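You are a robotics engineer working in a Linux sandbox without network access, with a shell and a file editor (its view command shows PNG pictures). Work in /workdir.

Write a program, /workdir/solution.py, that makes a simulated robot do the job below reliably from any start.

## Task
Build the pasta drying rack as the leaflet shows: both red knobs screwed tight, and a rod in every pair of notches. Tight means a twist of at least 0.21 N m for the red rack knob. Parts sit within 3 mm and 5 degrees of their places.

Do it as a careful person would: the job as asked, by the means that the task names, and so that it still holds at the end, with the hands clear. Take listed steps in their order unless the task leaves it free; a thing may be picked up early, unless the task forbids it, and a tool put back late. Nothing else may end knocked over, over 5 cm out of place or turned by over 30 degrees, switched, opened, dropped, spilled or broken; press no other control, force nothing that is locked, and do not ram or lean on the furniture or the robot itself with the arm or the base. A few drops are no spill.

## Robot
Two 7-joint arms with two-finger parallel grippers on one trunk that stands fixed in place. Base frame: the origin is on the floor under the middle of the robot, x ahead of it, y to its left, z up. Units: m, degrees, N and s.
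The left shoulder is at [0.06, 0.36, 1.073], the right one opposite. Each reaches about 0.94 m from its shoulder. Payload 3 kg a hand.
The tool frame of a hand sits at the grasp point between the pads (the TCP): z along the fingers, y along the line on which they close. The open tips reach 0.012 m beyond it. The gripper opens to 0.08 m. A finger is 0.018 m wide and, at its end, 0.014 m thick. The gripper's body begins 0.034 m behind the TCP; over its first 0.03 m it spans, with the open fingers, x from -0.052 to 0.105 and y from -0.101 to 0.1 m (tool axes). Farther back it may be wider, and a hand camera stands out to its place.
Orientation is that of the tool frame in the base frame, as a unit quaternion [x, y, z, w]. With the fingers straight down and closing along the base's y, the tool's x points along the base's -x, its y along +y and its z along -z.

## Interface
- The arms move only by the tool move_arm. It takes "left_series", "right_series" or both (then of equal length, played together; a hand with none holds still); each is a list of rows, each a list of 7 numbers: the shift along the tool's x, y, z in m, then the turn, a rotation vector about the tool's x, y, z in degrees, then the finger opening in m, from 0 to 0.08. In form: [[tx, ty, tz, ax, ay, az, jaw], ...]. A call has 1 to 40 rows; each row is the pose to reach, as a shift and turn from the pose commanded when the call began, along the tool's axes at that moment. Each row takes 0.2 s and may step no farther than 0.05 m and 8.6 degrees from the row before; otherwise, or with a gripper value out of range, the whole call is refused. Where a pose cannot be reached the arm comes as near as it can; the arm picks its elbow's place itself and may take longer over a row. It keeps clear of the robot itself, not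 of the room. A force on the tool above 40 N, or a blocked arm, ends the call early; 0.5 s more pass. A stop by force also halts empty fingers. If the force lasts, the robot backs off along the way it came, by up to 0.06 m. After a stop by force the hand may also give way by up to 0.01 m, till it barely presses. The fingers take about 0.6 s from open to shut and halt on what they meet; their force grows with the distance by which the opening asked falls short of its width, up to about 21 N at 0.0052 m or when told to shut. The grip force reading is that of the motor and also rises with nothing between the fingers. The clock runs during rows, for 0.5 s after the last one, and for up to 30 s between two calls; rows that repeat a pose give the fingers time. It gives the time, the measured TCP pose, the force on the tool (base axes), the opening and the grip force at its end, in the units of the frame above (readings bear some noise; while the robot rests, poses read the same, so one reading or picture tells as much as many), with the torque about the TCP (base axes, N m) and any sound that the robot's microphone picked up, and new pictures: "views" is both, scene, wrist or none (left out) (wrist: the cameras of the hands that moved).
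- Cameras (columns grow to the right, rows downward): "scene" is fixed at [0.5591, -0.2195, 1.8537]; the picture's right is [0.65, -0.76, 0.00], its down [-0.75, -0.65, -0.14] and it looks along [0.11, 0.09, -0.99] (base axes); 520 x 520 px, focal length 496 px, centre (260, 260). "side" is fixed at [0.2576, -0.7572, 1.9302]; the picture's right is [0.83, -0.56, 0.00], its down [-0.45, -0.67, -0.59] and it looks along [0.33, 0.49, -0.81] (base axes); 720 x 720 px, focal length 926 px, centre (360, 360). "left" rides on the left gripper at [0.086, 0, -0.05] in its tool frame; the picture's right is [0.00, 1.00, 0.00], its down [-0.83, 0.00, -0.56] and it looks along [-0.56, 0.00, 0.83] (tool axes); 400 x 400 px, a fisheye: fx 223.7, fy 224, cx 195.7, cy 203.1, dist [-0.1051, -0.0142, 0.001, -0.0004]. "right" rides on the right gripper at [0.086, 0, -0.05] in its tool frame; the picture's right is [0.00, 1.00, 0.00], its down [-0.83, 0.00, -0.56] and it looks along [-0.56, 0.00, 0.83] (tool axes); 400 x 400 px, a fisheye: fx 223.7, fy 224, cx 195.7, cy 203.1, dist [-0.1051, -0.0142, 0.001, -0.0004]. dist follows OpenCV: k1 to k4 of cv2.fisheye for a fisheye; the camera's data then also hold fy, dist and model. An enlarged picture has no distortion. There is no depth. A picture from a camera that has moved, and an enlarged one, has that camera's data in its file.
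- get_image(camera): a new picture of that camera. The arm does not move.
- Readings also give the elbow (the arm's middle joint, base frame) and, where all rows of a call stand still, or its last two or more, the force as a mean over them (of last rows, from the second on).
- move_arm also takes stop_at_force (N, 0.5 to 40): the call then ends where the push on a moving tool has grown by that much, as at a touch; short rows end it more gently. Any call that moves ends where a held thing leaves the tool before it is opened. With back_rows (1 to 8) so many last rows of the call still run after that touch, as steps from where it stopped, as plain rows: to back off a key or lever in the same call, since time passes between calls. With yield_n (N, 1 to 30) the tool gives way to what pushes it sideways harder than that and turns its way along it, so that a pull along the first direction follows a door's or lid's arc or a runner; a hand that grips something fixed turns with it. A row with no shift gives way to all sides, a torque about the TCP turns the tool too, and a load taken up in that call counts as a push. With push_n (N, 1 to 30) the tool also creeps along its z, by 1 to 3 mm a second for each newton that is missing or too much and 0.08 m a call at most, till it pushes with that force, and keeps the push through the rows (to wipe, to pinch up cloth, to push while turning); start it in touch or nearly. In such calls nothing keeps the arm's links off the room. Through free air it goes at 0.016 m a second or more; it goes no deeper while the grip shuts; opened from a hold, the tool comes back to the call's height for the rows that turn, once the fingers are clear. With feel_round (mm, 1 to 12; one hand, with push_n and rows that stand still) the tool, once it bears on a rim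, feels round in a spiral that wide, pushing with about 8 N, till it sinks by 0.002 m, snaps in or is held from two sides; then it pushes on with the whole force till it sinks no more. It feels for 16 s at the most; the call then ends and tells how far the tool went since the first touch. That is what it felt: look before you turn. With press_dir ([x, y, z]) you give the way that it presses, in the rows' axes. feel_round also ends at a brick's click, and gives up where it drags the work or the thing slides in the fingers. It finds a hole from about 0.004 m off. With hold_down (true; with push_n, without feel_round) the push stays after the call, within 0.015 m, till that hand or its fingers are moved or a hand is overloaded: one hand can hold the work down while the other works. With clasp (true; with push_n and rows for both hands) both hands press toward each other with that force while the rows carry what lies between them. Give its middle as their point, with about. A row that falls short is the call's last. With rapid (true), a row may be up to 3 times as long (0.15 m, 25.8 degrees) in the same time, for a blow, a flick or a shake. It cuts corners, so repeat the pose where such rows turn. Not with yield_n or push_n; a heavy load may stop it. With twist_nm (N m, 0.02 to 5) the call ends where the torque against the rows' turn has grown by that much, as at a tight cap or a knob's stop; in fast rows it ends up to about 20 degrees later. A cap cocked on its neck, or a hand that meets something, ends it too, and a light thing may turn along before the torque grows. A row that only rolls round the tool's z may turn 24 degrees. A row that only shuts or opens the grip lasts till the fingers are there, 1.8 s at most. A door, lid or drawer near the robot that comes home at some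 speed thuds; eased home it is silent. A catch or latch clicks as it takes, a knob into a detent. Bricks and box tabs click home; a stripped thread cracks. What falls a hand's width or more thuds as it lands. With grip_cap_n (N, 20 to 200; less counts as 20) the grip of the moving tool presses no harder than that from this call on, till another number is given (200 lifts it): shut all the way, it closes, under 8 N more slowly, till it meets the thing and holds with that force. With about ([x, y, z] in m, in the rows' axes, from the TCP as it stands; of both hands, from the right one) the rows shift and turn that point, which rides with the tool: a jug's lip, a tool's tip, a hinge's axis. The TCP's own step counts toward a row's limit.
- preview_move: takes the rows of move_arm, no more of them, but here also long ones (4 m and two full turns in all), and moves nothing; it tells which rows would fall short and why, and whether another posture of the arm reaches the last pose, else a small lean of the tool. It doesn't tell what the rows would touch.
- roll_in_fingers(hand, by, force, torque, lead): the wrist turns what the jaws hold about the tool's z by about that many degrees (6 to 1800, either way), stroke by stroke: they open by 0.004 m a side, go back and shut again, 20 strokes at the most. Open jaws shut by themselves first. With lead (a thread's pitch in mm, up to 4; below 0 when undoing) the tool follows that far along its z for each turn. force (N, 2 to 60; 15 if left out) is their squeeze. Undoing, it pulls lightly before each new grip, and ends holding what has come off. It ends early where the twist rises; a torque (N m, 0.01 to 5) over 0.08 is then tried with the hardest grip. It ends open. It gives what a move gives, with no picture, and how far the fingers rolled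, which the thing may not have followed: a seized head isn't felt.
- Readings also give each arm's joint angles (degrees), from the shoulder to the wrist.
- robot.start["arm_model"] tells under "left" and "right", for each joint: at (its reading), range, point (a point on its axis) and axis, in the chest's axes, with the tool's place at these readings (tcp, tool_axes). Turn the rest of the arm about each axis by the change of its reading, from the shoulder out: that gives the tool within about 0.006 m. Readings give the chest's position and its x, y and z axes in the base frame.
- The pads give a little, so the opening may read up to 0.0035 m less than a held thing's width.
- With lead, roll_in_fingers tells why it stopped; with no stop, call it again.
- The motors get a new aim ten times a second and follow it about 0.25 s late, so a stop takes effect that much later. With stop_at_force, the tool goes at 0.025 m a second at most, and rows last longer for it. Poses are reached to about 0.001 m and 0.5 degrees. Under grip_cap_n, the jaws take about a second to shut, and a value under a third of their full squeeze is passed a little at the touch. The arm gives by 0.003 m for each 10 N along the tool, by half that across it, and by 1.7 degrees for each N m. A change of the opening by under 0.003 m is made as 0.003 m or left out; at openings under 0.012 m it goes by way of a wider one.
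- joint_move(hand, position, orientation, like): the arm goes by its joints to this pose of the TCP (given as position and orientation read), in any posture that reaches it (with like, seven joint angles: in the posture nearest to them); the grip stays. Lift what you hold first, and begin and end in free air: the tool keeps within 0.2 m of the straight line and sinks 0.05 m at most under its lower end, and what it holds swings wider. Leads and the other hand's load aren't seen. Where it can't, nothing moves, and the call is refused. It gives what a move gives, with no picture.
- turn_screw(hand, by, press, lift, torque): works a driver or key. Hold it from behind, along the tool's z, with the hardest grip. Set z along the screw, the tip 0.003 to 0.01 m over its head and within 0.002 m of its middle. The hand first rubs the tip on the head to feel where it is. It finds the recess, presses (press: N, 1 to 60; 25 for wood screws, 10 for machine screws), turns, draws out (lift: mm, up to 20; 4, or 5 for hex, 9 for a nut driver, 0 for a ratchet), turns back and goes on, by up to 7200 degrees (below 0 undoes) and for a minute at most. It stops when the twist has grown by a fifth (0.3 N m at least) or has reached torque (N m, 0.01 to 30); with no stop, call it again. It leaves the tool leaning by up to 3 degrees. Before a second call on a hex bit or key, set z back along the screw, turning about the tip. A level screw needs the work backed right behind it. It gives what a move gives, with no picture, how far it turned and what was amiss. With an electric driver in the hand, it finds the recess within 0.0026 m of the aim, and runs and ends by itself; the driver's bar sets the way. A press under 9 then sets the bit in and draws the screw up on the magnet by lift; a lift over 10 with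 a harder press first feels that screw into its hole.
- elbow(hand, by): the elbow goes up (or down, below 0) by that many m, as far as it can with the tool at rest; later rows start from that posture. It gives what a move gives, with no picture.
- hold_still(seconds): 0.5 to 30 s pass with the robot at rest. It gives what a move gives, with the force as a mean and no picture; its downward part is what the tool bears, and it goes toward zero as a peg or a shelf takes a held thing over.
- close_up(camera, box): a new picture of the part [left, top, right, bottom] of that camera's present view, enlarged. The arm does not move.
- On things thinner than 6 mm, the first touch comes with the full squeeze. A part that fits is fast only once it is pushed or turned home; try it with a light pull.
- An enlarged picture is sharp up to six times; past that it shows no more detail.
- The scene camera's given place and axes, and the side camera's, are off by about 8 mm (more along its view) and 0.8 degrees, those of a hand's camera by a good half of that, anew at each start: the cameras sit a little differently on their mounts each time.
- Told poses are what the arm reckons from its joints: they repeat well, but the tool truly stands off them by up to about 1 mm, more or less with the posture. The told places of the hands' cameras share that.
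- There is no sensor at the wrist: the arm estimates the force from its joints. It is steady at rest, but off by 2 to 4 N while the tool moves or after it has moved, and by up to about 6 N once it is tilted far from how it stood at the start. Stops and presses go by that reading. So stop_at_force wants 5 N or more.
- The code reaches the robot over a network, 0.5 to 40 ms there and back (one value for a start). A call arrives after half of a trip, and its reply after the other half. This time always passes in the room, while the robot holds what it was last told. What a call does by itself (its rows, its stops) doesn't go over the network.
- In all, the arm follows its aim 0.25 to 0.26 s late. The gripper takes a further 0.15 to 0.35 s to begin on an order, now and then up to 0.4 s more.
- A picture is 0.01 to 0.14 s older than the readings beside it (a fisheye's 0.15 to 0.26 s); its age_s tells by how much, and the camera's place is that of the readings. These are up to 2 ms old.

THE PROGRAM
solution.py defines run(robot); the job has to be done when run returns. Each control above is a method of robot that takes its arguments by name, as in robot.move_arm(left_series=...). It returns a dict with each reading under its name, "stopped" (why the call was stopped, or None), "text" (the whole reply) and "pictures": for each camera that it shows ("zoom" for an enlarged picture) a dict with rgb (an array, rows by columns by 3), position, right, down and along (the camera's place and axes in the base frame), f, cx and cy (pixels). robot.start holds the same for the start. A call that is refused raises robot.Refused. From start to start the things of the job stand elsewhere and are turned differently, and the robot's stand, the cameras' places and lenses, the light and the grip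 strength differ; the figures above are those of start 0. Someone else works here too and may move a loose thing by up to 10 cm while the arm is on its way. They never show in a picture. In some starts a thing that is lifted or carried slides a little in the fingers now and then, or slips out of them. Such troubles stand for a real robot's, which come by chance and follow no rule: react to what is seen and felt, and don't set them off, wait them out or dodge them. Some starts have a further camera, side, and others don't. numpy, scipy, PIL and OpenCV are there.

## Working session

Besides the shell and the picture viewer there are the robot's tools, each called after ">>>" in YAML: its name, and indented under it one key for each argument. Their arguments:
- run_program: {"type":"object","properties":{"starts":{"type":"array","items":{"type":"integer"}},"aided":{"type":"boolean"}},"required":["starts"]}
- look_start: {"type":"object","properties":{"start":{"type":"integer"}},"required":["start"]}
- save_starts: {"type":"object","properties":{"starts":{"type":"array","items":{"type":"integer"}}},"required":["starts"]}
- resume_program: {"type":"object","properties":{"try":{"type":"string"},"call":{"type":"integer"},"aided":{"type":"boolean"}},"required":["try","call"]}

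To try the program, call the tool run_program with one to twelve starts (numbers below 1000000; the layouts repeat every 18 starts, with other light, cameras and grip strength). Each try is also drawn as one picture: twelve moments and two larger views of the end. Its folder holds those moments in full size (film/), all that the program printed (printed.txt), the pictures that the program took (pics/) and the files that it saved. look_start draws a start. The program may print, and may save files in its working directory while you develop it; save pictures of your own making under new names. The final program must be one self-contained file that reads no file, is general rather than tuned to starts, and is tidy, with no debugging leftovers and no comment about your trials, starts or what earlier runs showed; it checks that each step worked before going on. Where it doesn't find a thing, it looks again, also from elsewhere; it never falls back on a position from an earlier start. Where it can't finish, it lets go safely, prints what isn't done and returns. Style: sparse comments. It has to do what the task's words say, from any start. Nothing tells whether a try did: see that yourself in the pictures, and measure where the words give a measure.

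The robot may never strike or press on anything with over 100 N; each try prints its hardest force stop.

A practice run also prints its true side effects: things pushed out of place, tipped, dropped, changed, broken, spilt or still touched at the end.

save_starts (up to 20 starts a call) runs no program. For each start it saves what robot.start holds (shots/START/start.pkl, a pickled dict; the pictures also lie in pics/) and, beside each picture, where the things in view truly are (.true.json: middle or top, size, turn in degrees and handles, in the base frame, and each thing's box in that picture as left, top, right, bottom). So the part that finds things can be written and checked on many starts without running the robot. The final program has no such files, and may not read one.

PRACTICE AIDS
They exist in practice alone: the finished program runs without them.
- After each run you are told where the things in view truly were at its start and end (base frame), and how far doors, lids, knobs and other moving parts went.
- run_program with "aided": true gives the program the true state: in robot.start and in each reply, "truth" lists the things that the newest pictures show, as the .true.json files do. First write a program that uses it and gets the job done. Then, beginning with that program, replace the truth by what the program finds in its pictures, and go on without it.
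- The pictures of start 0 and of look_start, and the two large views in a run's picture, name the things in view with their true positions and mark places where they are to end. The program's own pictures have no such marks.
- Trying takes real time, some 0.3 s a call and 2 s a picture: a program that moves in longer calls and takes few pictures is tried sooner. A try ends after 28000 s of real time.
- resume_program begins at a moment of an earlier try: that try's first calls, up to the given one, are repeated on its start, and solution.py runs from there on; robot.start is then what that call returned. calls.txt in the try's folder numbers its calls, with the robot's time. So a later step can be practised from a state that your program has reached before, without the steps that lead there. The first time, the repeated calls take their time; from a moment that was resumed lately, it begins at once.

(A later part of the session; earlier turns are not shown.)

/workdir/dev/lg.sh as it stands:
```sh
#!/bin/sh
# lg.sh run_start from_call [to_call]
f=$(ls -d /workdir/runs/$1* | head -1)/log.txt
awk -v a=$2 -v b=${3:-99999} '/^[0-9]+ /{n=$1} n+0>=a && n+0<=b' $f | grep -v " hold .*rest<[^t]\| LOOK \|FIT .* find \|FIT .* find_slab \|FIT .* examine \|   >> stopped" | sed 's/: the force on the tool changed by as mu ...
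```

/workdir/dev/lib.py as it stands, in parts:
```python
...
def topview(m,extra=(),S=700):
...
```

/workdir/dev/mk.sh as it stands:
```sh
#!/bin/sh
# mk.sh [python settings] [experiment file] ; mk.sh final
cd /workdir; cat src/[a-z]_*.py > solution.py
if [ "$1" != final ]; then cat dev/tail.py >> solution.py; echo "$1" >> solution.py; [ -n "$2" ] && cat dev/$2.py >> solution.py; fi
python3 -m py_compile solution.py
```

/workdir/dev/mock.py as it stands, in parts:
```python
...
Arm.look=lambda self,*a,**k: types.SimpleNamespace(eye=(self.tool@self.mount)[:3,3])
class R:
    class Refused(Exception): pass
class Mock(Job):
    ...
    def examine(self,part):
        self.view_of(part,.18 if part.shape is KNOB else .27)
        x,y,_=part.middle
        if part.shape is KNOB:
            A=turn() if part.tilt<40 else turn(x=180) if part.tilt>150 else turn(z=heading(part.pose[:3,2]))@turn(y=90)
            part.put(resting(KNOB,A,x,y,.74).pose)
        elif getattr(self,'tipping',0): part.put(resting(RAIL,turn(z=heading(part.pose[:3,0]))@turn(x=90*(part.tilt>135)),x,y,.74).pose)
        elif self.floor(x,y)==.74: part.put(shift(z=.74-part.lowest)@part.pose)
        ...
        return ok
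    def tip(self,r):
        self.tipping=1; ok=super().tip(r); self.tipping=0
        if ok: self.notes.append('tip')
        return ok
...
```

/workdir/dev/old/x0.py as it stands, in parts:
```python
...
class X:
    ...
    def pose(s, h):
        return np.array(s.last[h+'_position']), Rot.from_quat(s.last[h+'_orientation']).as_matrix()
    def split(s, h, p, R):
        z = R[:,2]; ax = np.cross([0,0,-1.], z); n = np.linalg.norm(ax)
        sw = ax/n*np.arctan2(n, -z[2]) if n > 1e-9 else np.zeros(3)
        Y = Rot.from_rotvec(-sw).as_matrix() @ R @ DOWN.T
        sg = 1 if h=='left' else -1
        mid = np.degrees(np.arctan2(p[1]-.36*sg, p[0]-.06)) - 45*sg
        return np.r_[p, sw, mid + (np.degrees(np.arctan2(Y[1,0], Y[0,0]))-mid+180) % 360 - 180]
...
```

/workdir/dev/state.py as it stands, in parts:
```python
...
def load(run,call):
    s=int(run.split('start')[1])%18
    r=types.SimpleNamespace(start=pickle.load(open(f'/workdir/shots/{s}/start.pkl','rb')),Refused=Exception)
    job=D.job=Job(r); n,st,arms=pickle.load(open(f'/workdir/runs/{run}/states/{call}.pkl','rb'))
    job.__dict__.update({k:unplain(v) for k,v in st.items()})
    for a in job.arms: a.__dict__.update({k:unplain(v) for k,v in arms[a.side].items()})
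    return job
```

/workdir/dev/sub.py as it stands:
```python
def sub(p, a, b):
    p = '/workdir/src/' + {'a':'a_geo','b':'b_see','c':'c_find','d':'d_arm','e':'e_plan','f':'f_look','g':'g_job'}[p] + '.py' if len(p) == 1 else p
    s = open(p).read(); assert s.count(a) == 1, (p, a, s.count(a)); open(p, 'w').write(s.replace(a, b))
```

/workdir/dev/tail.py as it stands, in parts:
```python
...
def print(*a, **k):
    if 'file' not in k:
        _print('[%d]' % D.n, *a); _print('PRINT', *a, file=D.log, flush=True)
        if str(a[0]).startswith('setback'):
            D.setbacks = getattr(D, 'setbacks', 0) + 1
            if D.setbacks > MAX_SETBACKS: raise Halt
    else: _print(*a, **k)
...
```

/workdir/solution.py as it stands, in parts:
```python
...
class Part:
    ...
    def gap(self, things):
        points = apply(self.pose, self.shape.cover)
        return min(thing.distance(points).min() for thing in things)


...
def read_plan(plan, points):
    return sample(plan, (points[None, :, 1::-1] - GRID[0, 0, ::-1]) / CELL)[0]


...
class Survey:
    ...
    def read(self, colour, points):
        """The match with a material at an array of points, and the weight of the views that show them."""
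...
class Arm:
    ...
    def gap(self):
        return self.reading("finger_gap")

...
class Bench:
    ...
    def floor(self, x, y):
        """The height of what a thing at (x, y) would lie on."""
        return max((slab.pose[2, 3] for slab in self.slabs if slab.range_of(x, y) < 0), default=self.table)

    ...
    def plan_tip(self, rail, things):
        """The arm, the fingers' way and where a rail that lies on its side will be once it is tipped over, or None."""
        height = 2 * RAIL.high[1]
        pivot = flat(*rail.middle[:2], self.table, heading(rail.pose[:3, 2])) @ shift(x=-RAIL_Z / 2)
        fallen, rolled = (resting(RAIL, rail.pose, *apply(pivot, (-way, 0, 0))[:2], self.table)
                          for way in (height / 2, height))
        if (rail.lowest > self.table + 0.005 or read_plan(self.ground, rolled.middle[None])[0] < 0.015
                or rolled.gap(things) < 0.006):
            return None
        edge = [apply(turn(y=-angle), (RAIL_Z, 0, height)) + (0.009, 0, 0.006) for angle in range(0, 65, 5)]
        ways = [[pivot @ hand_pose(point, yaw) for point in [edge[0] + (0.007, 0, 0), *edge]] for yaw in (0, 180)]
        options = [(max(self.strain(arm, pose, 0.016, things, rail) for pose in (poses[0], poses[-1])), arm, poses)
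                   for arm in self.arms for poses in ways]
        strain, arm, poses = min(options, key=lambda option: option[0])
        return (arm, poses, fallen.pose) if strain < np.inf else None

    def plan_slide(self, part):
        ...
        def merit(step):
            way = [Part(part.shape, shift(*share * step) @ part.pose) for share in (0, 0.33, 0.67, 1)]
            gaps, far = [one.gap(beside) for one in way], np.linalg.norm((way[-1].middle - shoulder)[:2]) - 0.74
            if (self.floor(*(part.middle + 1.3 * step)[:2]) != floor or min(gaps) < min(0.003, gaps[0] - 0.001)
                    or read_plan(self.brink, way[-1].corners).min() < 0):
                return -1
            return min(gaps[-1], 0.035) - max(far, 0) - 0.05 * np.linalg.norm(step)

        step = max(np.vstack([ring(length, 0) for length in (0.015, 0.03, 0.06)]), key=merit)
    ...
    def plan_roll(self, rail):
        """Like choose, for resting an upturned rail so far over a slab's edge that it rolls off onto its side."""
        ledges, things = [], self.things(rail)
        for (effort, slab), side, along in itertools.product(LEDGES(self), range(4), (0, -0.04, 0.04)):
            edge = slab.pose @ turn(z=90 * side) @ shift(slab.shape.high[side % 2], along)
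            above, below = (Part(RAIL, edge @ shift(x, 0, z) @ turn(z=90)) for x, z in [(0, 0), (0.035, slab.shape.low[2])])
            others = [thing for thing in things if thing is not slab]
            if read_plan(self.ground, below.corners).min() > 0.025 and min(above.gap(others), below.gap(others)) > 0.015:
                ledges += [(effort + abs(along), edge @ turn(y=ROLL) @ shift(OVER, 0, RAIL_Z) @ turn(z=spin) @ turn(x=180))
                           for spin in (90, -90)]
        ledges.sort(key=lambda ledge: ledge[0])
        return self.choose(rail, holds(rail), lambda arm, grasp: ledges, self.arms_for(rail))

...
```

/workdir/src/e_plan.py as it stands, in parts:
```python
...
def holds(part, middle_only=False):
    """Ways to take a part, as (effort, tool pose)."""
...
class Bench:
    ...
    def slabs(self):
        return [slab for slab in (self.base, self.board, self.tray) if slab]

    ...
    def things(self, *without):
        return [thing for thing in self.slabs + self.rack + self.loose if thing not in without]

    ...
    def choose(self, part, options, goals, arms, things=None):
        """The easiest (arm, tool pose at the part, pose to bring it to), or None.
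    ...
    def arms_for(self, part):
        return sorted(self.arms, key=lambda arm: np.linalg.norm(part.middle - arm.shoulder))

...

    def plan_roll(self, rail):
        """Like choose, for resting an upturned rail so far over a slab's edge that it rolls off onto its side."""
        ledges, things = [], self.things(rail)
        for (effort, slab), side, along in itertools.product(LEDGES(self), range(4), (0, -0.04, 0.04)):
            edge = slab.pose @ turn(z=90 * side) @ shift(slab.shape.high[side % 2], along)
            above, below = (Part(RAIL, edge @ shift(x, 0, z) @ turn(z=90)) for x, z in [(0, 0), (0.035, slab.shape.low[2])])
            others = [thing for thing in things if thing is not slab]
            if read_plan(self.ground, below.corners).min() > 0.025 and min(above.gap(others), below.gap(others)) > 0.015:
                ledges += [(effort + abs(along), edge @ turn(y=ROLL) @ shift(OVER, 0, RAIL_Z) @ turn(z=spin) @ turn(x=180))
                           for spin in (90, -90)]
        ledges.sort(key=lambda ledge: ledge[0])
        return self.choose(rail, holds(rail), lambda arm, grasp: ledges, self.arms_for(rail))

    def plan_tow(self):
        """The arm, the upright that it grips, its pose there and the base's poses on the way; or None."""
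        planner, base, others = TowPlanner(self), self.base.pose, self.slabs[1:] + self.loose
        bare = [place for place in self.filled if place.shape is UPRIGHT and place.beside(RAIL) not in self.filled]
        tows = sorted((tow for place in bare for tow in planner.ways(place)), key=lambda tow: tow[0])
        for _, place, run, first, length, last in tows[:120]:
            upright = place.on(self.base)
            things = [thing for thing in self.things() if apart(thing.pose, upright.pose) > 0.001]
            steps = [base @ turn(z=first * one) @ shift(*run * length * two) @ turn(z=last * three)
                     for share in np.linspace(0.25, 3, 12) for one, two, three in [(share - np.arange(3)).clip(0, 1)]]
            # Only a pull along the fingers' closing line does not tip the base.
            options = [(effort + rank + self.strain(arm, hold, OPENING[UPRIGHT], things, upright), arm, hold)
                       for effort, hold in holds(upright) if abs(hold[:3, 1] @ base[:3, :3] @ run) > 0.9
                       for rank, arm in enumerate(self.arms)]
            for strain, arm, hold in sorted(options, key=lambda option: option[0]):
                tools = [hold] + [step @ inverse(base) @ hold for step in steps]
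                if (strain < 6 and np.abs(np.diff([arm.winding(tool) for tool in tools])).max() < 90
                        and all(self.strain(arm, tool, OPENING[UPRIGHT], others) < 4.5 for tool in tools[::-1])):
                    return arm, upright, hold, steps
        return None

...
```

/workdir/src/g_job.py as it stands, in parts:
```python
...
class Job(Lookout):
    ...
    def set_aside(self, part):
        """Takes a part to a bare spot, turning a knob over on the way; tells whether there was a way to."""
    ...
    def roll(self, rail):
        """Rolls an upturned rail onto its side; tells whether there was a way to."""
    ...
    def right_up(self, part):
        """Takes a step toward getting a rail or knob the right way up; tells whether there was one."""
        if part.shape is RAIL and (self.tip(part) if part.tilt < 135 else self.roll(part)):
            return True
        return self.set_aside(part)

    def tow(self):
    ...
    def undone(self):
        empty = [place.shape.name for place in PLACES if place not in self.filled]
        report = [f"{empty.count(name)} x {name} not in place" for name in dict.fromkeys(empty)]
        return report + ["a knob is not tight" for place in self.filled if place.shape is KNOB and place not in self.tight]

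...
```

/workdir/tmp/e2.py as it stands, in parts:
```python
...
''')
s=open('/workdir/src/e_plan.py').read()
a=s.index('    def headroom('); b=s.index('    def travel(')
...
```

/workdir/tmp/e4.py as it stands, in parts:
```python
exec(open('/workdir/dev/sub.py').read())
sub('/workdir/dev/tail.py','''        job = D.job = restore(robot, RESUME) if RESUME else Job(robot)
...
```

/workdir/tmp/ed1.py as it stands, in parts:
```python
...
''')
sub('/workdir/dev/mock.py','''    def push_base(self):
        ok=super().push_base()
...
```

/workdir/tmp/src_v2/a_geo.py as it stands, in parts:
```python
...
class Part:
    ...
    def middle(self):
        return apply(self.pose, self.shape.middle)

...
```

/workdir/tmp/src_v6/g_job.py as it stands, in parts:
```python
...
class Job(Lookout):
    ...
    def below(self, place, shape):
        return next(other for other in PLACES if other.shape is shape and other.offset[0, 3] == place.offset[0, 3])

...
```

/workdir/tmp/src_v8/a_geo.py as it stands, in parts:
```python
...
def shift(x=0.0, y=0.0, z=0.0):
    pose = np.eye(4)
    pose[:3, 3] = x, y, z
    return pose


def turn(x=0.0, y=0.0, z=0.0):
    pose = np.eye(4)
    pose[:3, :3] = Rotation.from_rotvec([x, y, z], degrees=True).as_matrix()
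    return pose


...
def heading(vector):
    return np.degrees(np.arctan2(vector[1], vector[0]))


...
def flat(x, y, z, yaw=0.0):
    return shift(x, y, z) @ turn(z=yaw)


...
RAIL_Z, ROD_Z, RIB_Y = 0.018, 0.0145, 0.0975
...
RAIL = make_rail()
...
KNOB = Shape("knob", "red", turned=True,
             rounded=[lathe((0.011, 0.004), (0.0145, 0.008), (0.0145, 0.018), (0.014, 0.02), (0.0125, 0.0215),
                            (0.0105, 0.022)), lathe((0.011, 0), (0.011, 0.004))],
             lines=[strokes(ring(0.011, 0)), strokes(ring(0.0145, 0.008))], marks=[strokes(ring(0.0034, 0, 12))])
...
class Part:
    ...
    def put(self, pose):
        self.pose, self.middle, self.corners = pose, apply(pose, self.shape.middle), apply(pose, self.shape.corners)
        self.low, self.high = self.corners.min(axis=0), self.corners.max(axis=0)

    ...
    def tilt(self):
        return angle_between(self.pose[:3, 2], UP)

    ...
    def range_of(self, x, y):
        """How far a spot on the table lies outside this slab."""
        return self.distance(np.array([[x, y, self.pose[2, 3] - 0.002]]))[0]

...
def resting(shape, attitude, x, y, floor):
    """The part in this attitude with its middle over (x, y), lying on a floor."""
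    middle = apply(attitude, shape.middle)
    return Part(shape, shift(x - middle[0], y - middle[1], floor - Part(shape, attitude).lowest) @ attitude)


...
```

```bash
cd /workdir; W=190 sh dev/lg.sh 046_start41 80 95 | grep -v FIT | tail -22; cat > tmp/e5.py <<'E'
exec(open('/workdir/dev/sub.py').read())
sub('e','''            if (self.floor(*(part.middle + 1.3 * step)[:2]) != floor or min(gaps) < min(0.003, gaps[0] - 0.001)
                    or read_plan(self.brink, way[-1].corners).min() < 0):
                return -1
            return min(gaps[-1], 0.035) - max(far, 0) - 0.05 * np.linalg.norm(step)
''','''            inside = read_plan(self.brink, way[-1].corners).min()
            if self.floor(*(part.middle + 1.3 * step)[:2]) != floor or min(gaps) < min(0.003, gaps[0] - 0.001) or inside < 0:
                return -1
            return min(gaps[-1], 0.035) - max(far, 0) + 0.5 * min(inside, 0.05) - 0.05 * np.linalg.norm(step)
''')
sub('e','''read_plan(self.ground, rolled.middle[None])[0] < 0.015''','''read_plan(self.ground, rolled.middle[None])[0] < 0.025''')
sub('e','''            if read_plan(self.ground, below.corners).min() > 0.025 and min(above.gap(others), below.gap(others)) > 0.015:
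                ledges += [(effort + abs(along), edge''','''            free = min(read_plan(self.ground, below.corners).min() - 0.01, below.gap(others), 0.06)
            if min(free, above.gap(others)) > 0.015:
                ledges += [(effort + abs(along) + 30 * (0.06 - free), edge''')
E
python tmp/e5.py;  sh dev/mk.sh "RESUME='/workdir/runs/046_start41/states/73.pkl'; ROLL,OVER,STEPS=25,.004,4; LEDGES=lambda s:[(0,s.board)]" exp_roll; cp solution.py tmp/sol_exp.py; ls runs/046_start41/states; head -3 runs/046_start41/calls.txt; tail -1 runs/046_start41/calls.txt
```

```text
80 t311 L 4 take<roll<right_up<main  [0.7323 0.2431 0.7937] yaw-8.7 sl8 F [-0.1,1.8,1.3] T [-0.06,-0.07,-0.14] gap 0.026 21.4 q 22 43 -13 100 17 29 -10
81 t316 L 21 tr<carry<roll<right_up  [0.6466 0.0608 0.8171] yaw-99.7 sl22 F [0.9,0.1,3.9] T [0.11,0.41,-0.18] gap 0.026 20.9 q 24 35 2 117 2 5 -75
84 t319 L 4 settle<bring<roll<right_up  [0.6465 0.0611 0.7898] yaw-100.2 sl21 F [0.9,0.6,2.1] T [0.01,0.22,-0.26] gap 0.026 20.8 q 25 39 2 115 1 3 -75
85 t320 L 2 settle<bring<roll<right_up  [0.6457 0.0619 0.7886] yaw-100.3 sl21 F [1.0,0.1,1.4] T [0.01,0.19,-0.21] gap 0.026 20.6 q 25 39 1 115 1 4 -75
86 t320 L 2 settle<bring<roll<right_up  [0.6466 0.062  0.7893] yaw-99.7 sl21 F [1.2,-0.3,2.0] T [0.04,0.23,-0.22] gap 0.026 21.1 q 25 39 1 115 1 3 -74
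87 t321 L 2 settle<bring<roll<right_up  [0.6455 0.0621 0.7903] yaw-99.7 sl21 F [1.5,-0.5,2.2] T [0.12,0.2,-0.24] gap 0.026 21.1 q 25 39 1 116 1 3 -74
88 t322 L 1 grip<roll<right_up<main  [0.6455 0.0619 0.7903] yaw-100.1 sl21 F [1.0,-0.4,2.7] T [0.11,0.18,-0.2] gap 0.065 0.1 q 25 39 2 116 1 3 -75
89 t324 L 5 roll<right_up<main  [0.6453 0.062  0.8397] yaw-100.1 sl21 F [0.1,0.9,1.8] T [-0.06,0.11,-0.28] gap 0.065 0.0 q 24 32 2 118 0 7 -74
90 t326 L 6 tr<view_of<examine<follow  [0.6363 0.0758 0.9307] yaw-89.9 sl17 F [-0.1,0.0,0.3] T [0.1,0.1,-0.04] gap 0.08 0.0 q 41 30 -13 97 -9 61 -55
93 t331 L 14 tr<view_of<examine<follow  [0.5782 0.0599 0.921 ] yaw0.3 sl0 F [-0.8,-0.4,1.1] T [0.14,-0.14,-0.11] gap 0.08 0.1 q 51 20 -22 115 10 45 23
PRINT step [0.7337 0.2428 0.7504] 178.90813977974256 True
PRINT [([0.795,0.447,0.765],-99.0,0),([0.643,0.061,0.753],173.0,90)]
== tip call 95 real 170 ['rail[0.6436 0.0601 0.7535]']
== set_aside call 95 real 170 ['rail[0.6436 0.0601 0.7535]']
== slide call 95 real 170 ['rail[0.6436 0.0601 0.7535]']
2.pkl
73.pkl
1 1.1 s move_arm
2 1.8 s move_arm
3 4.6 s move_arm
204 384.5 s close_up
```

>>> resume_program:
  try: "046_start41"
  call: 155
  aided: true

```text
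start 41: the program ran to its end; ended at 465 s after 104 calls; force stops 0; side effects: none; picture: runs/047_start41/film.png
truly, at the start (base frame, m): pasta rack base middle [0.726, 0.048, 0.755], turned -99.0 degrees; pasta rack upright middle [0.857, 0.305, 0.843], turned -99.0 degrees; notched rail middle [0.795, 0.447, 0.765], turned -99.0 degrees; pasta rack upright middle [0.788, 0.316, 0.843], turned -99.0 degrees; notched rail middle [0.737, 0.263, 0.753], turned -101.0 degrees; drying rod middle [0.671, -0.319, 0.76], turned -166.0 degrees; drying rod middle [0.699, -0.312, 0.76], turned 14.0 degrees; drying rod middle [0.729, -0.305, 0.76], turned -166.0 degrees; drying rod middle [0.759, -0.298, 0.76], turned -166.0 degrees; drying rod middle [0.788, -0.291, 0.76], turned -166.0 degrees; drying rod middle [0.817, -0.284, 0.76], turned -166.0 degrees; drying rod middle [0.845, -0.277, 0.76], turned 14.0 degrees; drying rod middle [0.875, -0.269, 0.76], turned -166.0 degrees; red rack knob middle [0.693, 0.344, 0.767], turned -122.0 degrees; red rack knob middle [0.605, 0.363, 0.751], turned -57.0 degrees; pasta rack parts board middle [0.783, 0.378, 0.752], turned -99.0 degrees
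truly, at the end (base frame, m): pasta rack base middle [0.726, 0.048, 0.755], turned -99.0 degrees; pasta rack upright middle [0.857, 0.305, 0.843], turned -99.0 degrees; notched rail middle [0.795, 0.447, 0.765], turned -99.0 degrees; pasta rack upright middle [0.788, 0.316, 0.843], turned -99.0 degrees; notched rail middle [0.712, 0.227, 0.749], turned -109.0 degrees; drying rod middle [0.671, -0.319, 0.76], turned -166.0 degrees; drying rod middle [0.699, -0.312, 0.76], turned 14.0 degrees; drying rod middle [0.729, -0.305, 0.76], turned -166.0 degrees; drying rod middle [0.759, -0.298, 0.76], turned -166.0 degrees; drying rod middle [0.788, -0.291, 0.76], turned -166.0 degrees; drying rod middle [0.817, -0.284, 0.76], turned -166.0 degrees; drying rod middle [0.845, -0.277, 0.76], turned 14.0 degrees; drying rod middle [0.875, -0.269, 0.76], turned -166.0 degrees; red rack knob middle [0.786, 0.361, 0.767], turned -123.0 degrees; red rack knob middle [0.605, 0.363, 0.751], turned -57.0 degrees; pasta rack parts board middle [0.783, 0.378, 0.752], turned -99.0 degrees
[96] step [0.7337 0.2428 0.7504] 178.90813977974256 True
[96] [([0.795, 0.447, 0.765], -99.0, 0), ([0.722, 0.262, 0.753], -102.0, 90)]
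[107] setback stopped in row 5 (left hand): the held thing left the tool; the commanded pose is now the measured one
[164] [([0.795, 0.447, 0.765], -99.0, 0), ([0.718, 0.243, 0.753], -109.0, 90)]
[177] step [0.7178 0.2427 0.7545] 88.76829422585165 True
[177] [([0.795, 0.447, 0.765], -99.0, 0), ([0.712, 0.227, 0.749], -109.0, 0)]
calls 177 views 25 real 242
```

```bash
cd /workdir; W=200 sh dev/lg.sh 047_start41 96 112 | tail -30; python - <<'E'
import pickle
L=pickle.load(open('/workdir/runs/047_start41/log.pkl','rb'))
last=None
for e in L:
    k=[tuple(t['centre']) for t in e['truth'] or [] if 'knob' in t['name']]
    if k!=last: print(e['tag'],k)
    last=k
E
```

```text
PRINT step [0.7337 0.2428 0.7504] 178.90813977974256 True
PRINT [([0.795,0.447,0.765],-99.0,0),([0.722,0.262,0.753],-102.0,90)]
== tip call 96 real 128 ['rail[0.7227 0.2618 0.754 ]']
== set_aside call 96 real 128 ['rail[0.7227 0.2618 0.754 ]']
97 t341 L 9 tr<clamp<take<set_aside  [0.722  0.2622 0.8423] yaw-12.1 sl0 F [-0.3,1.2,0.9] T [-0.02,-0.04,-0.16] gap 0.0363 0.0 q 32 41 -26 98 24 45 -18
   FIT rail [4] confirm 0.89 mid [0.7222 0.262  0.7543] yaw168.3 tilt89.6 moved [-0.5  0.2  0.3 -0.   0.1  0. ] err [ 0.2 -0.   1.3] true yaw -102.0 tilt 90
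100 t344 L 4 settle<clamp<take<set_aside  [0.7224 0.2622 0.7996] yaw-11.8 sl0 F [0.0,-0.3,1.3] T [-0.01,-0.09,-0.05] gap 0.0363 0.1 q 30 45 -24 97 26 42 -18
101 t345 L 2 settle<clamp<take<set_aside  [0.7223 0.2611 0.8006] yaw-11.4 sl0 F [0.0,-0.2,1.0] T [-0.04,-0.11,-0.06] gap 0.0363 0.1 q 30 45 -24 97 26 43 -18
102 t346 L 2 settle<clamp<take<set_aside  [0.7218 0.2624 0.8   ] yaw-11.8 sl0 F [-0.3,0.7,0.6] T [-0.1,-0.12,-0.06] gap 0.0363 0.1 q 30 45 -24 97 25 42 -18
103 t347 L 2 settle<clamp<take<set_aside  [0.7217 0.2624 0.8001] yaw-11.8 sl0 F [0.1,0.1,0.8] T [-0.04,-0.08,-0.11] gap 0.0363 0.0 q 30 45 -24 97 26 42 -18
104 t348 L 6 clamp<take<set_aside<right_up {'saf': 10} [0.7226 0.262  0.7723] yaw-11.8 sl0 F [-0.7,0.7,0.9] T [0.02,-0.14,-0.05] gap 0.0363 0.2 q 29 48 -22 96 26 40 -19
105 t349 L 1 grip<clamp<take<set_aside  [0.7227 0.2619 0.7724] yaw-11.8 sl0 F [-0.6,0.4,1.2] T [0.03,-0.06,-0.04] gap 0.0177 21.2 q 29 48 -22 96 26 40 -19
106 t351 L 4 take<set_aside<right_up<main  [0.7223 0.2619 0.8069] yaw-11.8 sl0 F [0.7,-0.5,1.0] T [0.19,-0.01,-0.04] gap 0.0177 21.6 q 31 45 -25 97 26 43 -19
107 t352 L 21 tr<put_down<set_aside<right_up  [0.723  0.2617 0.9505] yaw-11.8 sl0 F [0.1,-0.1,1.8] T [0.11,0.02,-0.19] gap 0.0 15.8 q 34 31 -30 97 18 56 -14
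   >> heard: thud
   STOPPED: stopped in row 5 (left hand): the held thing left the tool
== SETBACK in set_aside stopped in row 5 (left hand): the held thing left the tool
PRINT setback stopped in row 5 (left hand): the held thing left the tool
== let_go call 107 real 144 []
108 t353 L 1 grip<let_go<main  [0.7229 0.2617 0.9508] yaw-11.8 sl0 F [0.1,-0.1,1.8] T [0.11,0.0,-0.19] gap 0.015 0.1 q 34 31 -30 97 18 56 -14
109 t354 L 4 let_go<main  [0.7225 0.2615 0.9904] yaw-11.8 sl0 F [0.2,0.0,-0.5] T [0.18,0.0,-0.21] gap 0.015 0.0 q 34 28 -30 95 16 60 -13
== review call 109 real 146 []
110 t357 L 10 tr<sweep<main  [0.6297 0.6208 1.093 ] yaw-60.2 sl0 F [0.4,-1.0,-0.1] T [0.11,-0.05,-0.08] gap 0.015 0.1 q 8 16 -37 98 10 69 -91
111 t361 R 17 tr<sweep<main  [ 0.6893 -0.5333  1.048 ] yaw156.2 sl34 F [1.9,1.8,-0.4] T [-0.36,-0.03,-0.25] gap 0.0798 0.1 q -22 8 5 123 -20 14 -154
0/77 confirm<clamp<take<roll []
1/87 carry<roll<right_up<main [(0.693, 0.344, 0.767), (0.605, 0.363, 0.751)]
2/93 view_of<examine<follow<roll [(0.786, 0.361, 0.767), (0.605, 0.363, 0.751)]
```

```bash
cd /workdir; python - <<'E'
import re,glob,collections
rows=[]
for f in sorted(glob.glob('runs/0[2-4]*/log.txt')):
    L=open(f).read().split('\n'); cur=None; fitl=None
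    for l in L:
        m=re.match(r'   FIT (\w+) .* confirm [\d.]+ mid \[(.*?)\] yaw\S+ tilt(\S+)',l)
        if m: fitl=(m[1],float(m[2].split()[2]),float(m[3]))
        if re.search(r' grip<(clamp<)?take',l) and fitl:
            z=float(re.search(r'\[(.*?)\] yaw',l)[1].split()[2]); cur=[f.split('/')[1],fitl[0],round(fitl[2]/90),round((z-fitl[1])*1e3),0,int(re.search(r' t(\d+)',l)[1])]; rows.append(cur)
        if 'STOPPED' in l and 'left the tool' in l and cur: cur[4]=1; cur=None
c=collections.defaultdict(lambda:[0,0])
for r in rows:
    k=(r[1],r[2],r[3]//3*3); c[k][0]+=1; c[k][1]+=r[4]
for k in sorted(c): print(k,c[k])
print([(r[0],r[1],r[2],r[3]) for r in rows if r[4]])
print([(r[0],r[3],r[4]) for r in rows if r[1]=='rail' and r[2]==1])
E
```

```text
('knob', 0, 3) [10, 0]
('knob', 0, 6) [18, 0]
('knob', 0, 9) [3, 0]
('knob', 1, 0) [2, 0]
('knob', 1, 3) [1, 0]
('knob', 1, 6) [19, 0]
('knob', 1, 15) [1, 0]
('knob', 2, 6) [12, 1]
('knob', 2, 9) [4, 0]
('rail', 0, 6) [12, 0]
('rail', 0, 9) [13, 0]
('rail', 0, 15) [1, 0]
('rail', 1, 18) [2, 1]
('rail', 2, 9) [2, 0]
('rod', 1, 3) [78, 2]
('rod', 1, 6) [10, 1]
('rod', 1, 9) [1, 1]
('upright', 0, 63) [5, 0]
('upright', 0, 66) [32, 2]
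('upright', 1, 3) [1, 0]
('upright', 1, 6) [6, 2]
('upright', 1, 9) [4, 0]
('upright', 1, 15) [1, 0]
[('037_start15', 'rod', 1, 5), ('037_start8', 'upright', 0, 66), ('039_start1', 'knob', 2, 7), ('039_start1', 'upright', 0, 66), ('039_start9', 'rod', 1, 6), ('041_start21', 'rod', 1, 5), ('042_start32', 'upright', 1, 6), ('042_start32', 'upright', 1, 6), ('042_start32', 'rod', 1, 10), ('047_start41', 'rail', 1, 18)]
[('042_start32', 18, 0), ('047_start41', 18, 1)]
```

```bash
cd /workdir; cat > tmp/e6.py <<'E'
exec(open('/workdir/dev/sub.py').read())
s=open('/workdir/src/e_plan.py').read()
a=s.index('    def plan_roll('); b=s.index('    def plan_tow(')
s=s[:a]+'''    def plan_roll(self, rail):
        """Like choose, for resting an upturned rail so far over a slab's edge that it rolls off onto its side."""
        ledges = []
        for slab, side, along in itertools.product((self.base, self.board), range(4), (0, -0.04, 0.04)):
            edge = slab.pose @ turn(z=90 * side) @ shift(slab.shape.high[side % 2], along)
            above, below = (Part(RAIL, edge @ flat(x, 0, z, 90)) for x, z in [(0, 0), (0.035, slab.shape.low[2])])
            others = self.things(rail, slab)
            free = min(read_plan(self.ground, below.corners).min() - 0.01, below.gap(others), 0.06)
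            if min(free, above.gap(others)) > 0.015:
                poses = [edge @ turn(y=24) @ flat(0.004, 0, RAIL_Z, yaw) @ turn(x=180) for yaw in (90, -90)]
                ledges += [(abs(along) + 30 * (0.06 - free), pose) for pose in poses]
        ledges.sort(key=lambda ledge: ledge[0])
        return self.choose(rail, holds(rail), lambda arm, grasp: ledges, self.arms_for(rail))

'''+s[b:]
open('/workdir/src/e_plan.py','w').write(s)
sub('g','''        if part.shape is RAIL and (self.tip(part) if part.tilt < 135 else self.roll(part)):
            return True
        return self.set_aside(part)
''','''        steps = [] if part.shape is KNOB else [self.tip if part.tilt < 135 else self.roll, self.slide]
        return any(step(part) for step in [*steps, self.set_aside])
''')
sub('/workdir/dev/mock.py','''    def tip(self,r):''','''    def roll(self,r):
        self.rolling=1; ok=super().roll(r); self.rolling=0
        if ok: self.notes.append('roll(%.2f,%.2f)'%tuple(self.loose[-1].middle[:2]))
        return ok
    def tip(self,r):''')
sub('/workdir/dev/mock.py','''        elif getattr(self,'tipping',0)''','''        elif getattr(self,'rolling',0):
            slab=min(self.slabs[:2],key=lambda s:s.range_of(x,y)); A=turn(z=heading(part.pose[:3,0])); n=A[:3,1]*np.sign(A[:3,1]@(part.middle-slab.middle))
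            x,y=(part.middle+n*(.015-slab.range_of(x,y)))[:2]
            part.put(resting(RAIL,A@turn(x=90*np.sign(A[:3,1]@n)),x,y,.74).pose)
        elif getattr(self,'tipping',0)''')
E
python tmp/e6.py; (ALL=1 N=32 timeout 100 python dev/mock.py "[5,7]" > tmp/m1.txt 2>&1; LIE=rail SEED=1 N=32 timeout 460 python dev/mock.py "range(0,18)" >> tmp/m1.txt 2>&1 & LIE=rail SEED=100 N=32 timeout 460 python dev/mock.py "range(0,18)" > tmp/m2.txt 2>&1; wait); cat tmp/m1.txt tmp/m2.txt | sed 's/ kno[^ ]*//g; s/\[[^]]*\]//; s/ rodR[^ ]*//g; s/short.*slack [^ ]*//' | cut -c1-200
```

```text
5 OK cpu 14 sim 425  slide raiL8>8@0.72,0.58 tip uprL20>20 uprL20>20 raiL8>8 raiL8>8
7 OK cpu 10 sim 431  slide tip uprL20>20  tow(0.703,0.074,-133) uprL20>20 raiL8>8 raiL8>8
0 OK cpu 11 sim 471  LIE(0.74,0.50,0.749 yaw51 tilt179) tip raiL8>8 raiL8>8
1 OK cpu 10 sim 464  LIE(0.68,0.19,0.783 yaw293 tilt89) raiL8>8@0.77,0.65 tip raiL8>8 raiL8>8
2 OK cpu 10 sim 447  LIE(0.64,0.16,0.777 yaw288 tilt177) tip raiL8>8 raiL8>8
3 OK cpu 18 sim 559  LIE(0.84,0.29,0.749 yaw351 tilt179) slide tip raiL8>7@0.70,0.03 raiL8>8 raiL7>8
4 OK cpu 7 sim 424  LIE(0.81,0.43,0.769 yaw185 tilt89) slide raiL8>8@0.70,0.65 tip raiL8>8 raiL8>8
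5 OK cpu 18 sim 452  LIE(0.74,0.21,0.781 yaw132 tilt89) raiL10>12@0.74,0.60 slide tip raiL8>8 raiL8>8@0.65,0.66 tip raiL8>8
6 OK cpu 10 sim 392  LIE(0.69,0.46,0.783 yaw1 tilt0) raiL8>8 raiL8>8
7 OK cpu 12 sim 435  LIE(0.70,0.51,0.766 yaw114 tilt89) slide tip raiL8>8 raiL8>8
8 OK cpu 16 sim 475  LIE(0.82,0.18,0.764 yaw217 tilt89) slide slide slide tip raiL8>7@0.74,0.64 raiL8>8 raiL8>8
9 OK cpu 19 sim 473  LIE(0.84,0.15,0.778 yaw298 tilt89) slide slide slide raiL4>0@0.74,0.67 tip raiL8>8 raiL8>8
10 OK cpu 13 sim 462  LIE(0.65,0.28,0.787 yaw216 tilt89) slide raiL8>7@0.66,0.50 tip raiL8>8 raiL8>8
11 OK cpu 5 sim 377  LIE(0.68,0.49,0.775 yaw68 tilt11) raiL19>8 raiL8>8
12 OK cpu 22 sim 460  LIE(0.82,0.45,0.773 yaw291 tilt168) tip raiL8>8 raiL8>8
13 OK cpu 16 sim 478  LIE(0.81,0.22,0.780 yaw252 tilt89) slide slide raiL4>8@0.66,0.67 tip raiL8>8 raiL8>8
14 OK cpu 7 sim 365  LIE(0.78,0.43,0.760 yaw123 tilt5) raiL8>8 raiL13>8
15 OK cpu 9 sim 456  LIE(0.76,0.06,0.783 yaw314 tilt89) slide raiL8>8@0.72,0.60 tip raiL8>8 raiL8>8
setback: no rail can be taken
setback: no rail can be taken
setback: no rail can be taken
setback: no rail can be taken
setback: no rail can be taken
setback: no rail can be taken
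setback: no rail can be taken
setback: no rail can be taken
setback: no rail can be taken
setback: no rail can be taken
setback: no rail can be taken
setback: no rail can be taken
setback: no rail can be taken
setback: no rail can be taken
setback: no rail can be taken
setback: no rail can be taken
setback: no rail can be taken
setback: no rail can be taken
setback: no rail can be taken
setback: no rail can be taken
16  cpu 32 sim 1091  LIE(0.81,0.13,0.767 yaw200 tilt171) slide tip raiL8>8
17 OK cpu 8 sim 409  LIE(0.71,0.39,0.787 yaw101 tilt89) slide slide raiL8>8@0.70,0.65 tip raiL8>8 raiL8>8
0 OK cpu 14 sim 444  LIE(0.84,0.33,0.776 yaw284 tilt12) raiL8>8 raiL20>8
setback: no rail can be taken
setback: no rail can be taken
setback: no rail can be taken
setback: no rail can be taken
setback: no rail can be taken
setback: no rail can be taken
setback: no rail can be taken
setback: no rail can be taken
setback: no rail can be taken
setback: no rail can be taken
setback: no rail can be taken
setback: no rail can be taken
setback: no rail can be taken
setback: no rail can be taken
setback: no rail can be taken
setback: no rail can be taken
setback: no rail can be taken
setback: no rail can be taken
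setback: no rail can be taken
setback: no rail can be taken
1  cpu 34 sim 1074  LIE(0.84,0.22,0.762 yaw282 tilt89) slide slide slide slide raiL8>8
2 OK cpu 9 sim 463  LIE(0.66,0.33,0.787 yaw296 tilt89) slide raiL1>8@0.68,0.51 tip raiL8>8 raiL8>8
3 OK cpu 11 sim 484  LIE(0.69,0.16,0.783 yaw65 tilt89) raiL8>8@0.77,0.65 tip raiL8>8 raiL8>8
4 OK cpu 7 sim 387  LIE(0.81,0.38,0.783 yaw77 tilt0) raiL8>8 raiL8>8
5 OK cpu 11 sim 449  LIE(0.77,0.52,0.765 yaw34 tilt89) slide raiL8>8@0.70,0.65 raiL2>8@0.82,0.56 tip tip raiL8>8 raiL8>8
6 OK cpu 14 sim 493  LIE(0.85,0.07,0.749 yaw44 tilt179) slide slide raiL8>8@0.70,0.61 tip raiL8>8 raiL8>8
7 OK cpu 10 sim 446  LIE(0.77,0.27,0.781 yaw180 tilt89) raiL2>8@0.65,0.58 tip raiL8>8 raiL8>8
8 OK cpu 10 sim 410  LIE(0.82,0.35,0.783 yaw42 tilt0) raiL8>8 raiL8>8
9 OK cpu 14 sim 404  LIE(0.75,0.45,0.762 yaw270 tilt6) raiL8>8 raiL14>8
10 OK cpu 12 sim 457  LIE(0.68,0.46,0.753 yaw24 tilt89) slide raiL8>8@0.70,0.48 tip raiL8>8 raiL8>8
11 OK cpu 9 sim 441  LIE(0.66,0.13,0.779 yaw182 tilt89) slide slide slide raiL19>8@0.70,0.65 tip raiL8>8 raiL8>8
12 OK cpu 21 sim 468  LIE(0.65,0.45,0.775 yaw287 tilt168) tip raiL8>8 raiL8>8
13 OK cpu 16 sim 436  LIE(0.64,0.12,0.753 yaw52 tilt89) slide tip raiL8>8 raiL8>8
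14 OK cpu 18 sim 435  LIE(0.79,0.12,0.753 yaw156 tilt89) tip raiL8>8@0.68,0.60 raiL8>8 raiL7>8
15 OK cpu 11 sim 486  LIE(0.62,0.11,0.749 yaw225 tilt179) slide tip raiR8>8@0.70,-0.09 raiL8>8 raiR7>8
setback: no rail can be taken
setback: no rail can be taken
setback: no rail can be taken
setback: no rail can be taken
setback: no rail can be taken
setback: no rail can be taken
setback: no rail can be taken
setback: no rail can be taken
setback: no rail can be taken
setback: no rail can be taken
setback: no rail can be taken
setback: no rail can be taken
setback: no rail can be taken
setback: no rail can be taken
setback: no rail can be taken
setback: no rail can be taken
setback: no rail can be taken
setback: no rail can be taken
setback: no rail can be taken
setback: no rail can be taken
16  cpu 33 sim 1074  LIE(0.66,0.46,0.765 yaw344 tilt179) slide tip raiL8>8
17 OK cpu 6 sim 386  LIE(0.82,0.12,0.779 yaw217 tilt179) tip raiL8>8 raiL8>8
```

```bash
cd /workdir; tail -22 dev/mock.py
```

```text
        self.notes.append(self.pick+'>%d'%slant(arm.tool)+('@%.2f,%.2f'%tuple(arm.tool[:2,3]) if arm.tool[2,3]<.8 else '')); return super().release(arm,*a)
    def screw(self,arm,place,axis,idle):
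        arm.grip(.038); arm.move(shift(z=.05)@arm.tool); self.tight.add(place); self.notes.append(self.pick)
    def inspect_rack(self): self.rack_view(self.left); self.view_of(Part(BASE, self.base.pose @ shift(z=0.1)), 0.36, (0, -17), self.left)
    def tow(self):
        self.width=.022; plan=self.plan_tow
        def p():
            r=plan()
            if r: 
                L=[untwist(inverse(self.base.pose)@r[3][i]) for i in (3,7,11)]; run=(inverse(r[3][3])@r[3][7])[:2,3]
                self.notes.append('[%s sl%d hole%+.2f turn%d run(%.3f,%.3f) turn%d]'%(r[0].side[0],slant(r[2]),(inverse(self.base.pose)@r[1].pose)[0,3],L[0][5],*run,L[2][5]-L[1][5]))
            return r
        self.plan_tow=p; ok=super().tow(); del self.plan_tow
        if ok: self.notes.append('tow(%.3f,%.3f,%d)'%(*self.base.middle[:2],heading(self.base.pose[:3,0])))
        return ok
for s in eval(sys.argv[1]):
    t=time.time(); m=Mock(s)
    try: m.build(); m.park()
    except KeyboardInterrupt: pass
    except Exception: traceback.print_exc()
    P=TowPlanner(m)
    print(s,m.undone() or 'OK','cpu %d sim %d short %.3f slack %.3f'%(time.time()-t,m.rows*.2,P.lacking,m.worst),' '.join(n for n in m.notes if not os.environ.get('LIE') or os.environ.get('ALL') or n[:3] in ('LIE','sli','tip',os.environ['LIE'][:3])),flush=True)
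```

```bash
cd /workdir; cat >> dev/mock.py <<'E'
    if m.undone(): cv2.imwrite('/workdir/tmp/stuck_%d_%s.png'%(s,os.environ.get('SEED',0)),topview(m)[...,::-1])
E
sed -i "s/n\[:3\] in ('LIE','sli','tip',/n[:3] in ('LIE','sli','tip','rol',/; s/^class R:/_p=print\ndef print(*a,**k):\n    if not str(a[0]).startswith('setback: no '): _p(*a,**k)\nclass R:/" dev/mock.py
(ALL=1 LIE=rail SEED=1 timeout 200 python dev/mock.py "[16]" & ALL=1 LIE=rail SEED=100 timeout 200 python dev/mock.py "[1,16]"; wait) | cut -c1-420; python -c "
import cv2,numpy as np
cv2.imwrite('tmp/a.png',np.vstack([cv2.imread('tmp/stuck_%s.png'%n) for n in ('16_1','1_100','16_100')]))"
```

```text
16 ['1 x rail not in place', '2 x knob not in place', '8 x rod not in place'] cpu 27 sim 1084 short 0.000 slack 0.025 LIE(0.81,0.13,0.767 yaw200 tilt171) knoL47>25@0.68,0.56 knoL0>0@0.65,0.65 roll(0.75,0.10) knoL25>46@0.72,0.57 knoL25>46@0.65,0.65 slide tip uprL20>20 [l sl20 hole-0.09 turn-14 run(0.000,-0.050) turn-45] tow(0.667,-0.001,-94) uprL20>20 raiL8>8 knoL0>0@0.62,0.63 knoL0>0@0.74,0.56 knoL0>0@0.67,0.63 knoL0
1 ['1 x rail not in place', '2 x knob not in place', '8 x rod not in place'] cpu 27 sim 1098 short 0.000 slack 0.013 LIE(0.84,0.22,0.762 yaw282 tilt89) knoL25>46@0.63,0.65 knoL47>25@0.71,0.66 slide knoL25>46@0.63,0.65 uprL20>20 slide slide [l sl20 hole+0.09 turn0 run(-0.000,0.062) turn-14] tow(0.689,0.082,89) slide uprL20>20 raiL8>8 knoL0>0@0.62,0.60 knoL0>0@0.70,0.68 knoL0>0@0.74,0.63 knoL0>0@0.70,0.63 knoL0>0@0.65,
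16 ['1 x rail not in place', '2 x knob not in place', '8 x rod not in place'] cpu 26 sim 1057 short 0.000 slack 0.015 LIE(0.66,0.46,0.765 yaw344 tilt179) knoL25>46@0.65,0.62 knoL0>0@0.72,0.56 roll(0.75,0.10) knoL25>46@0.65,0.62 knoL25>46@0.72,0.57 slide tip uprL20>20 [l sl20 hole-0.09 turn-14 run(0.000,-0.050) turn-45] tow(0.667,-0.001,-94) uprL20>20 raiL8>8 knoL0>0@0.67,0.65 knoL0>0@0.67,0.56 knoL0>0@0.62,0.65 knoL0
```

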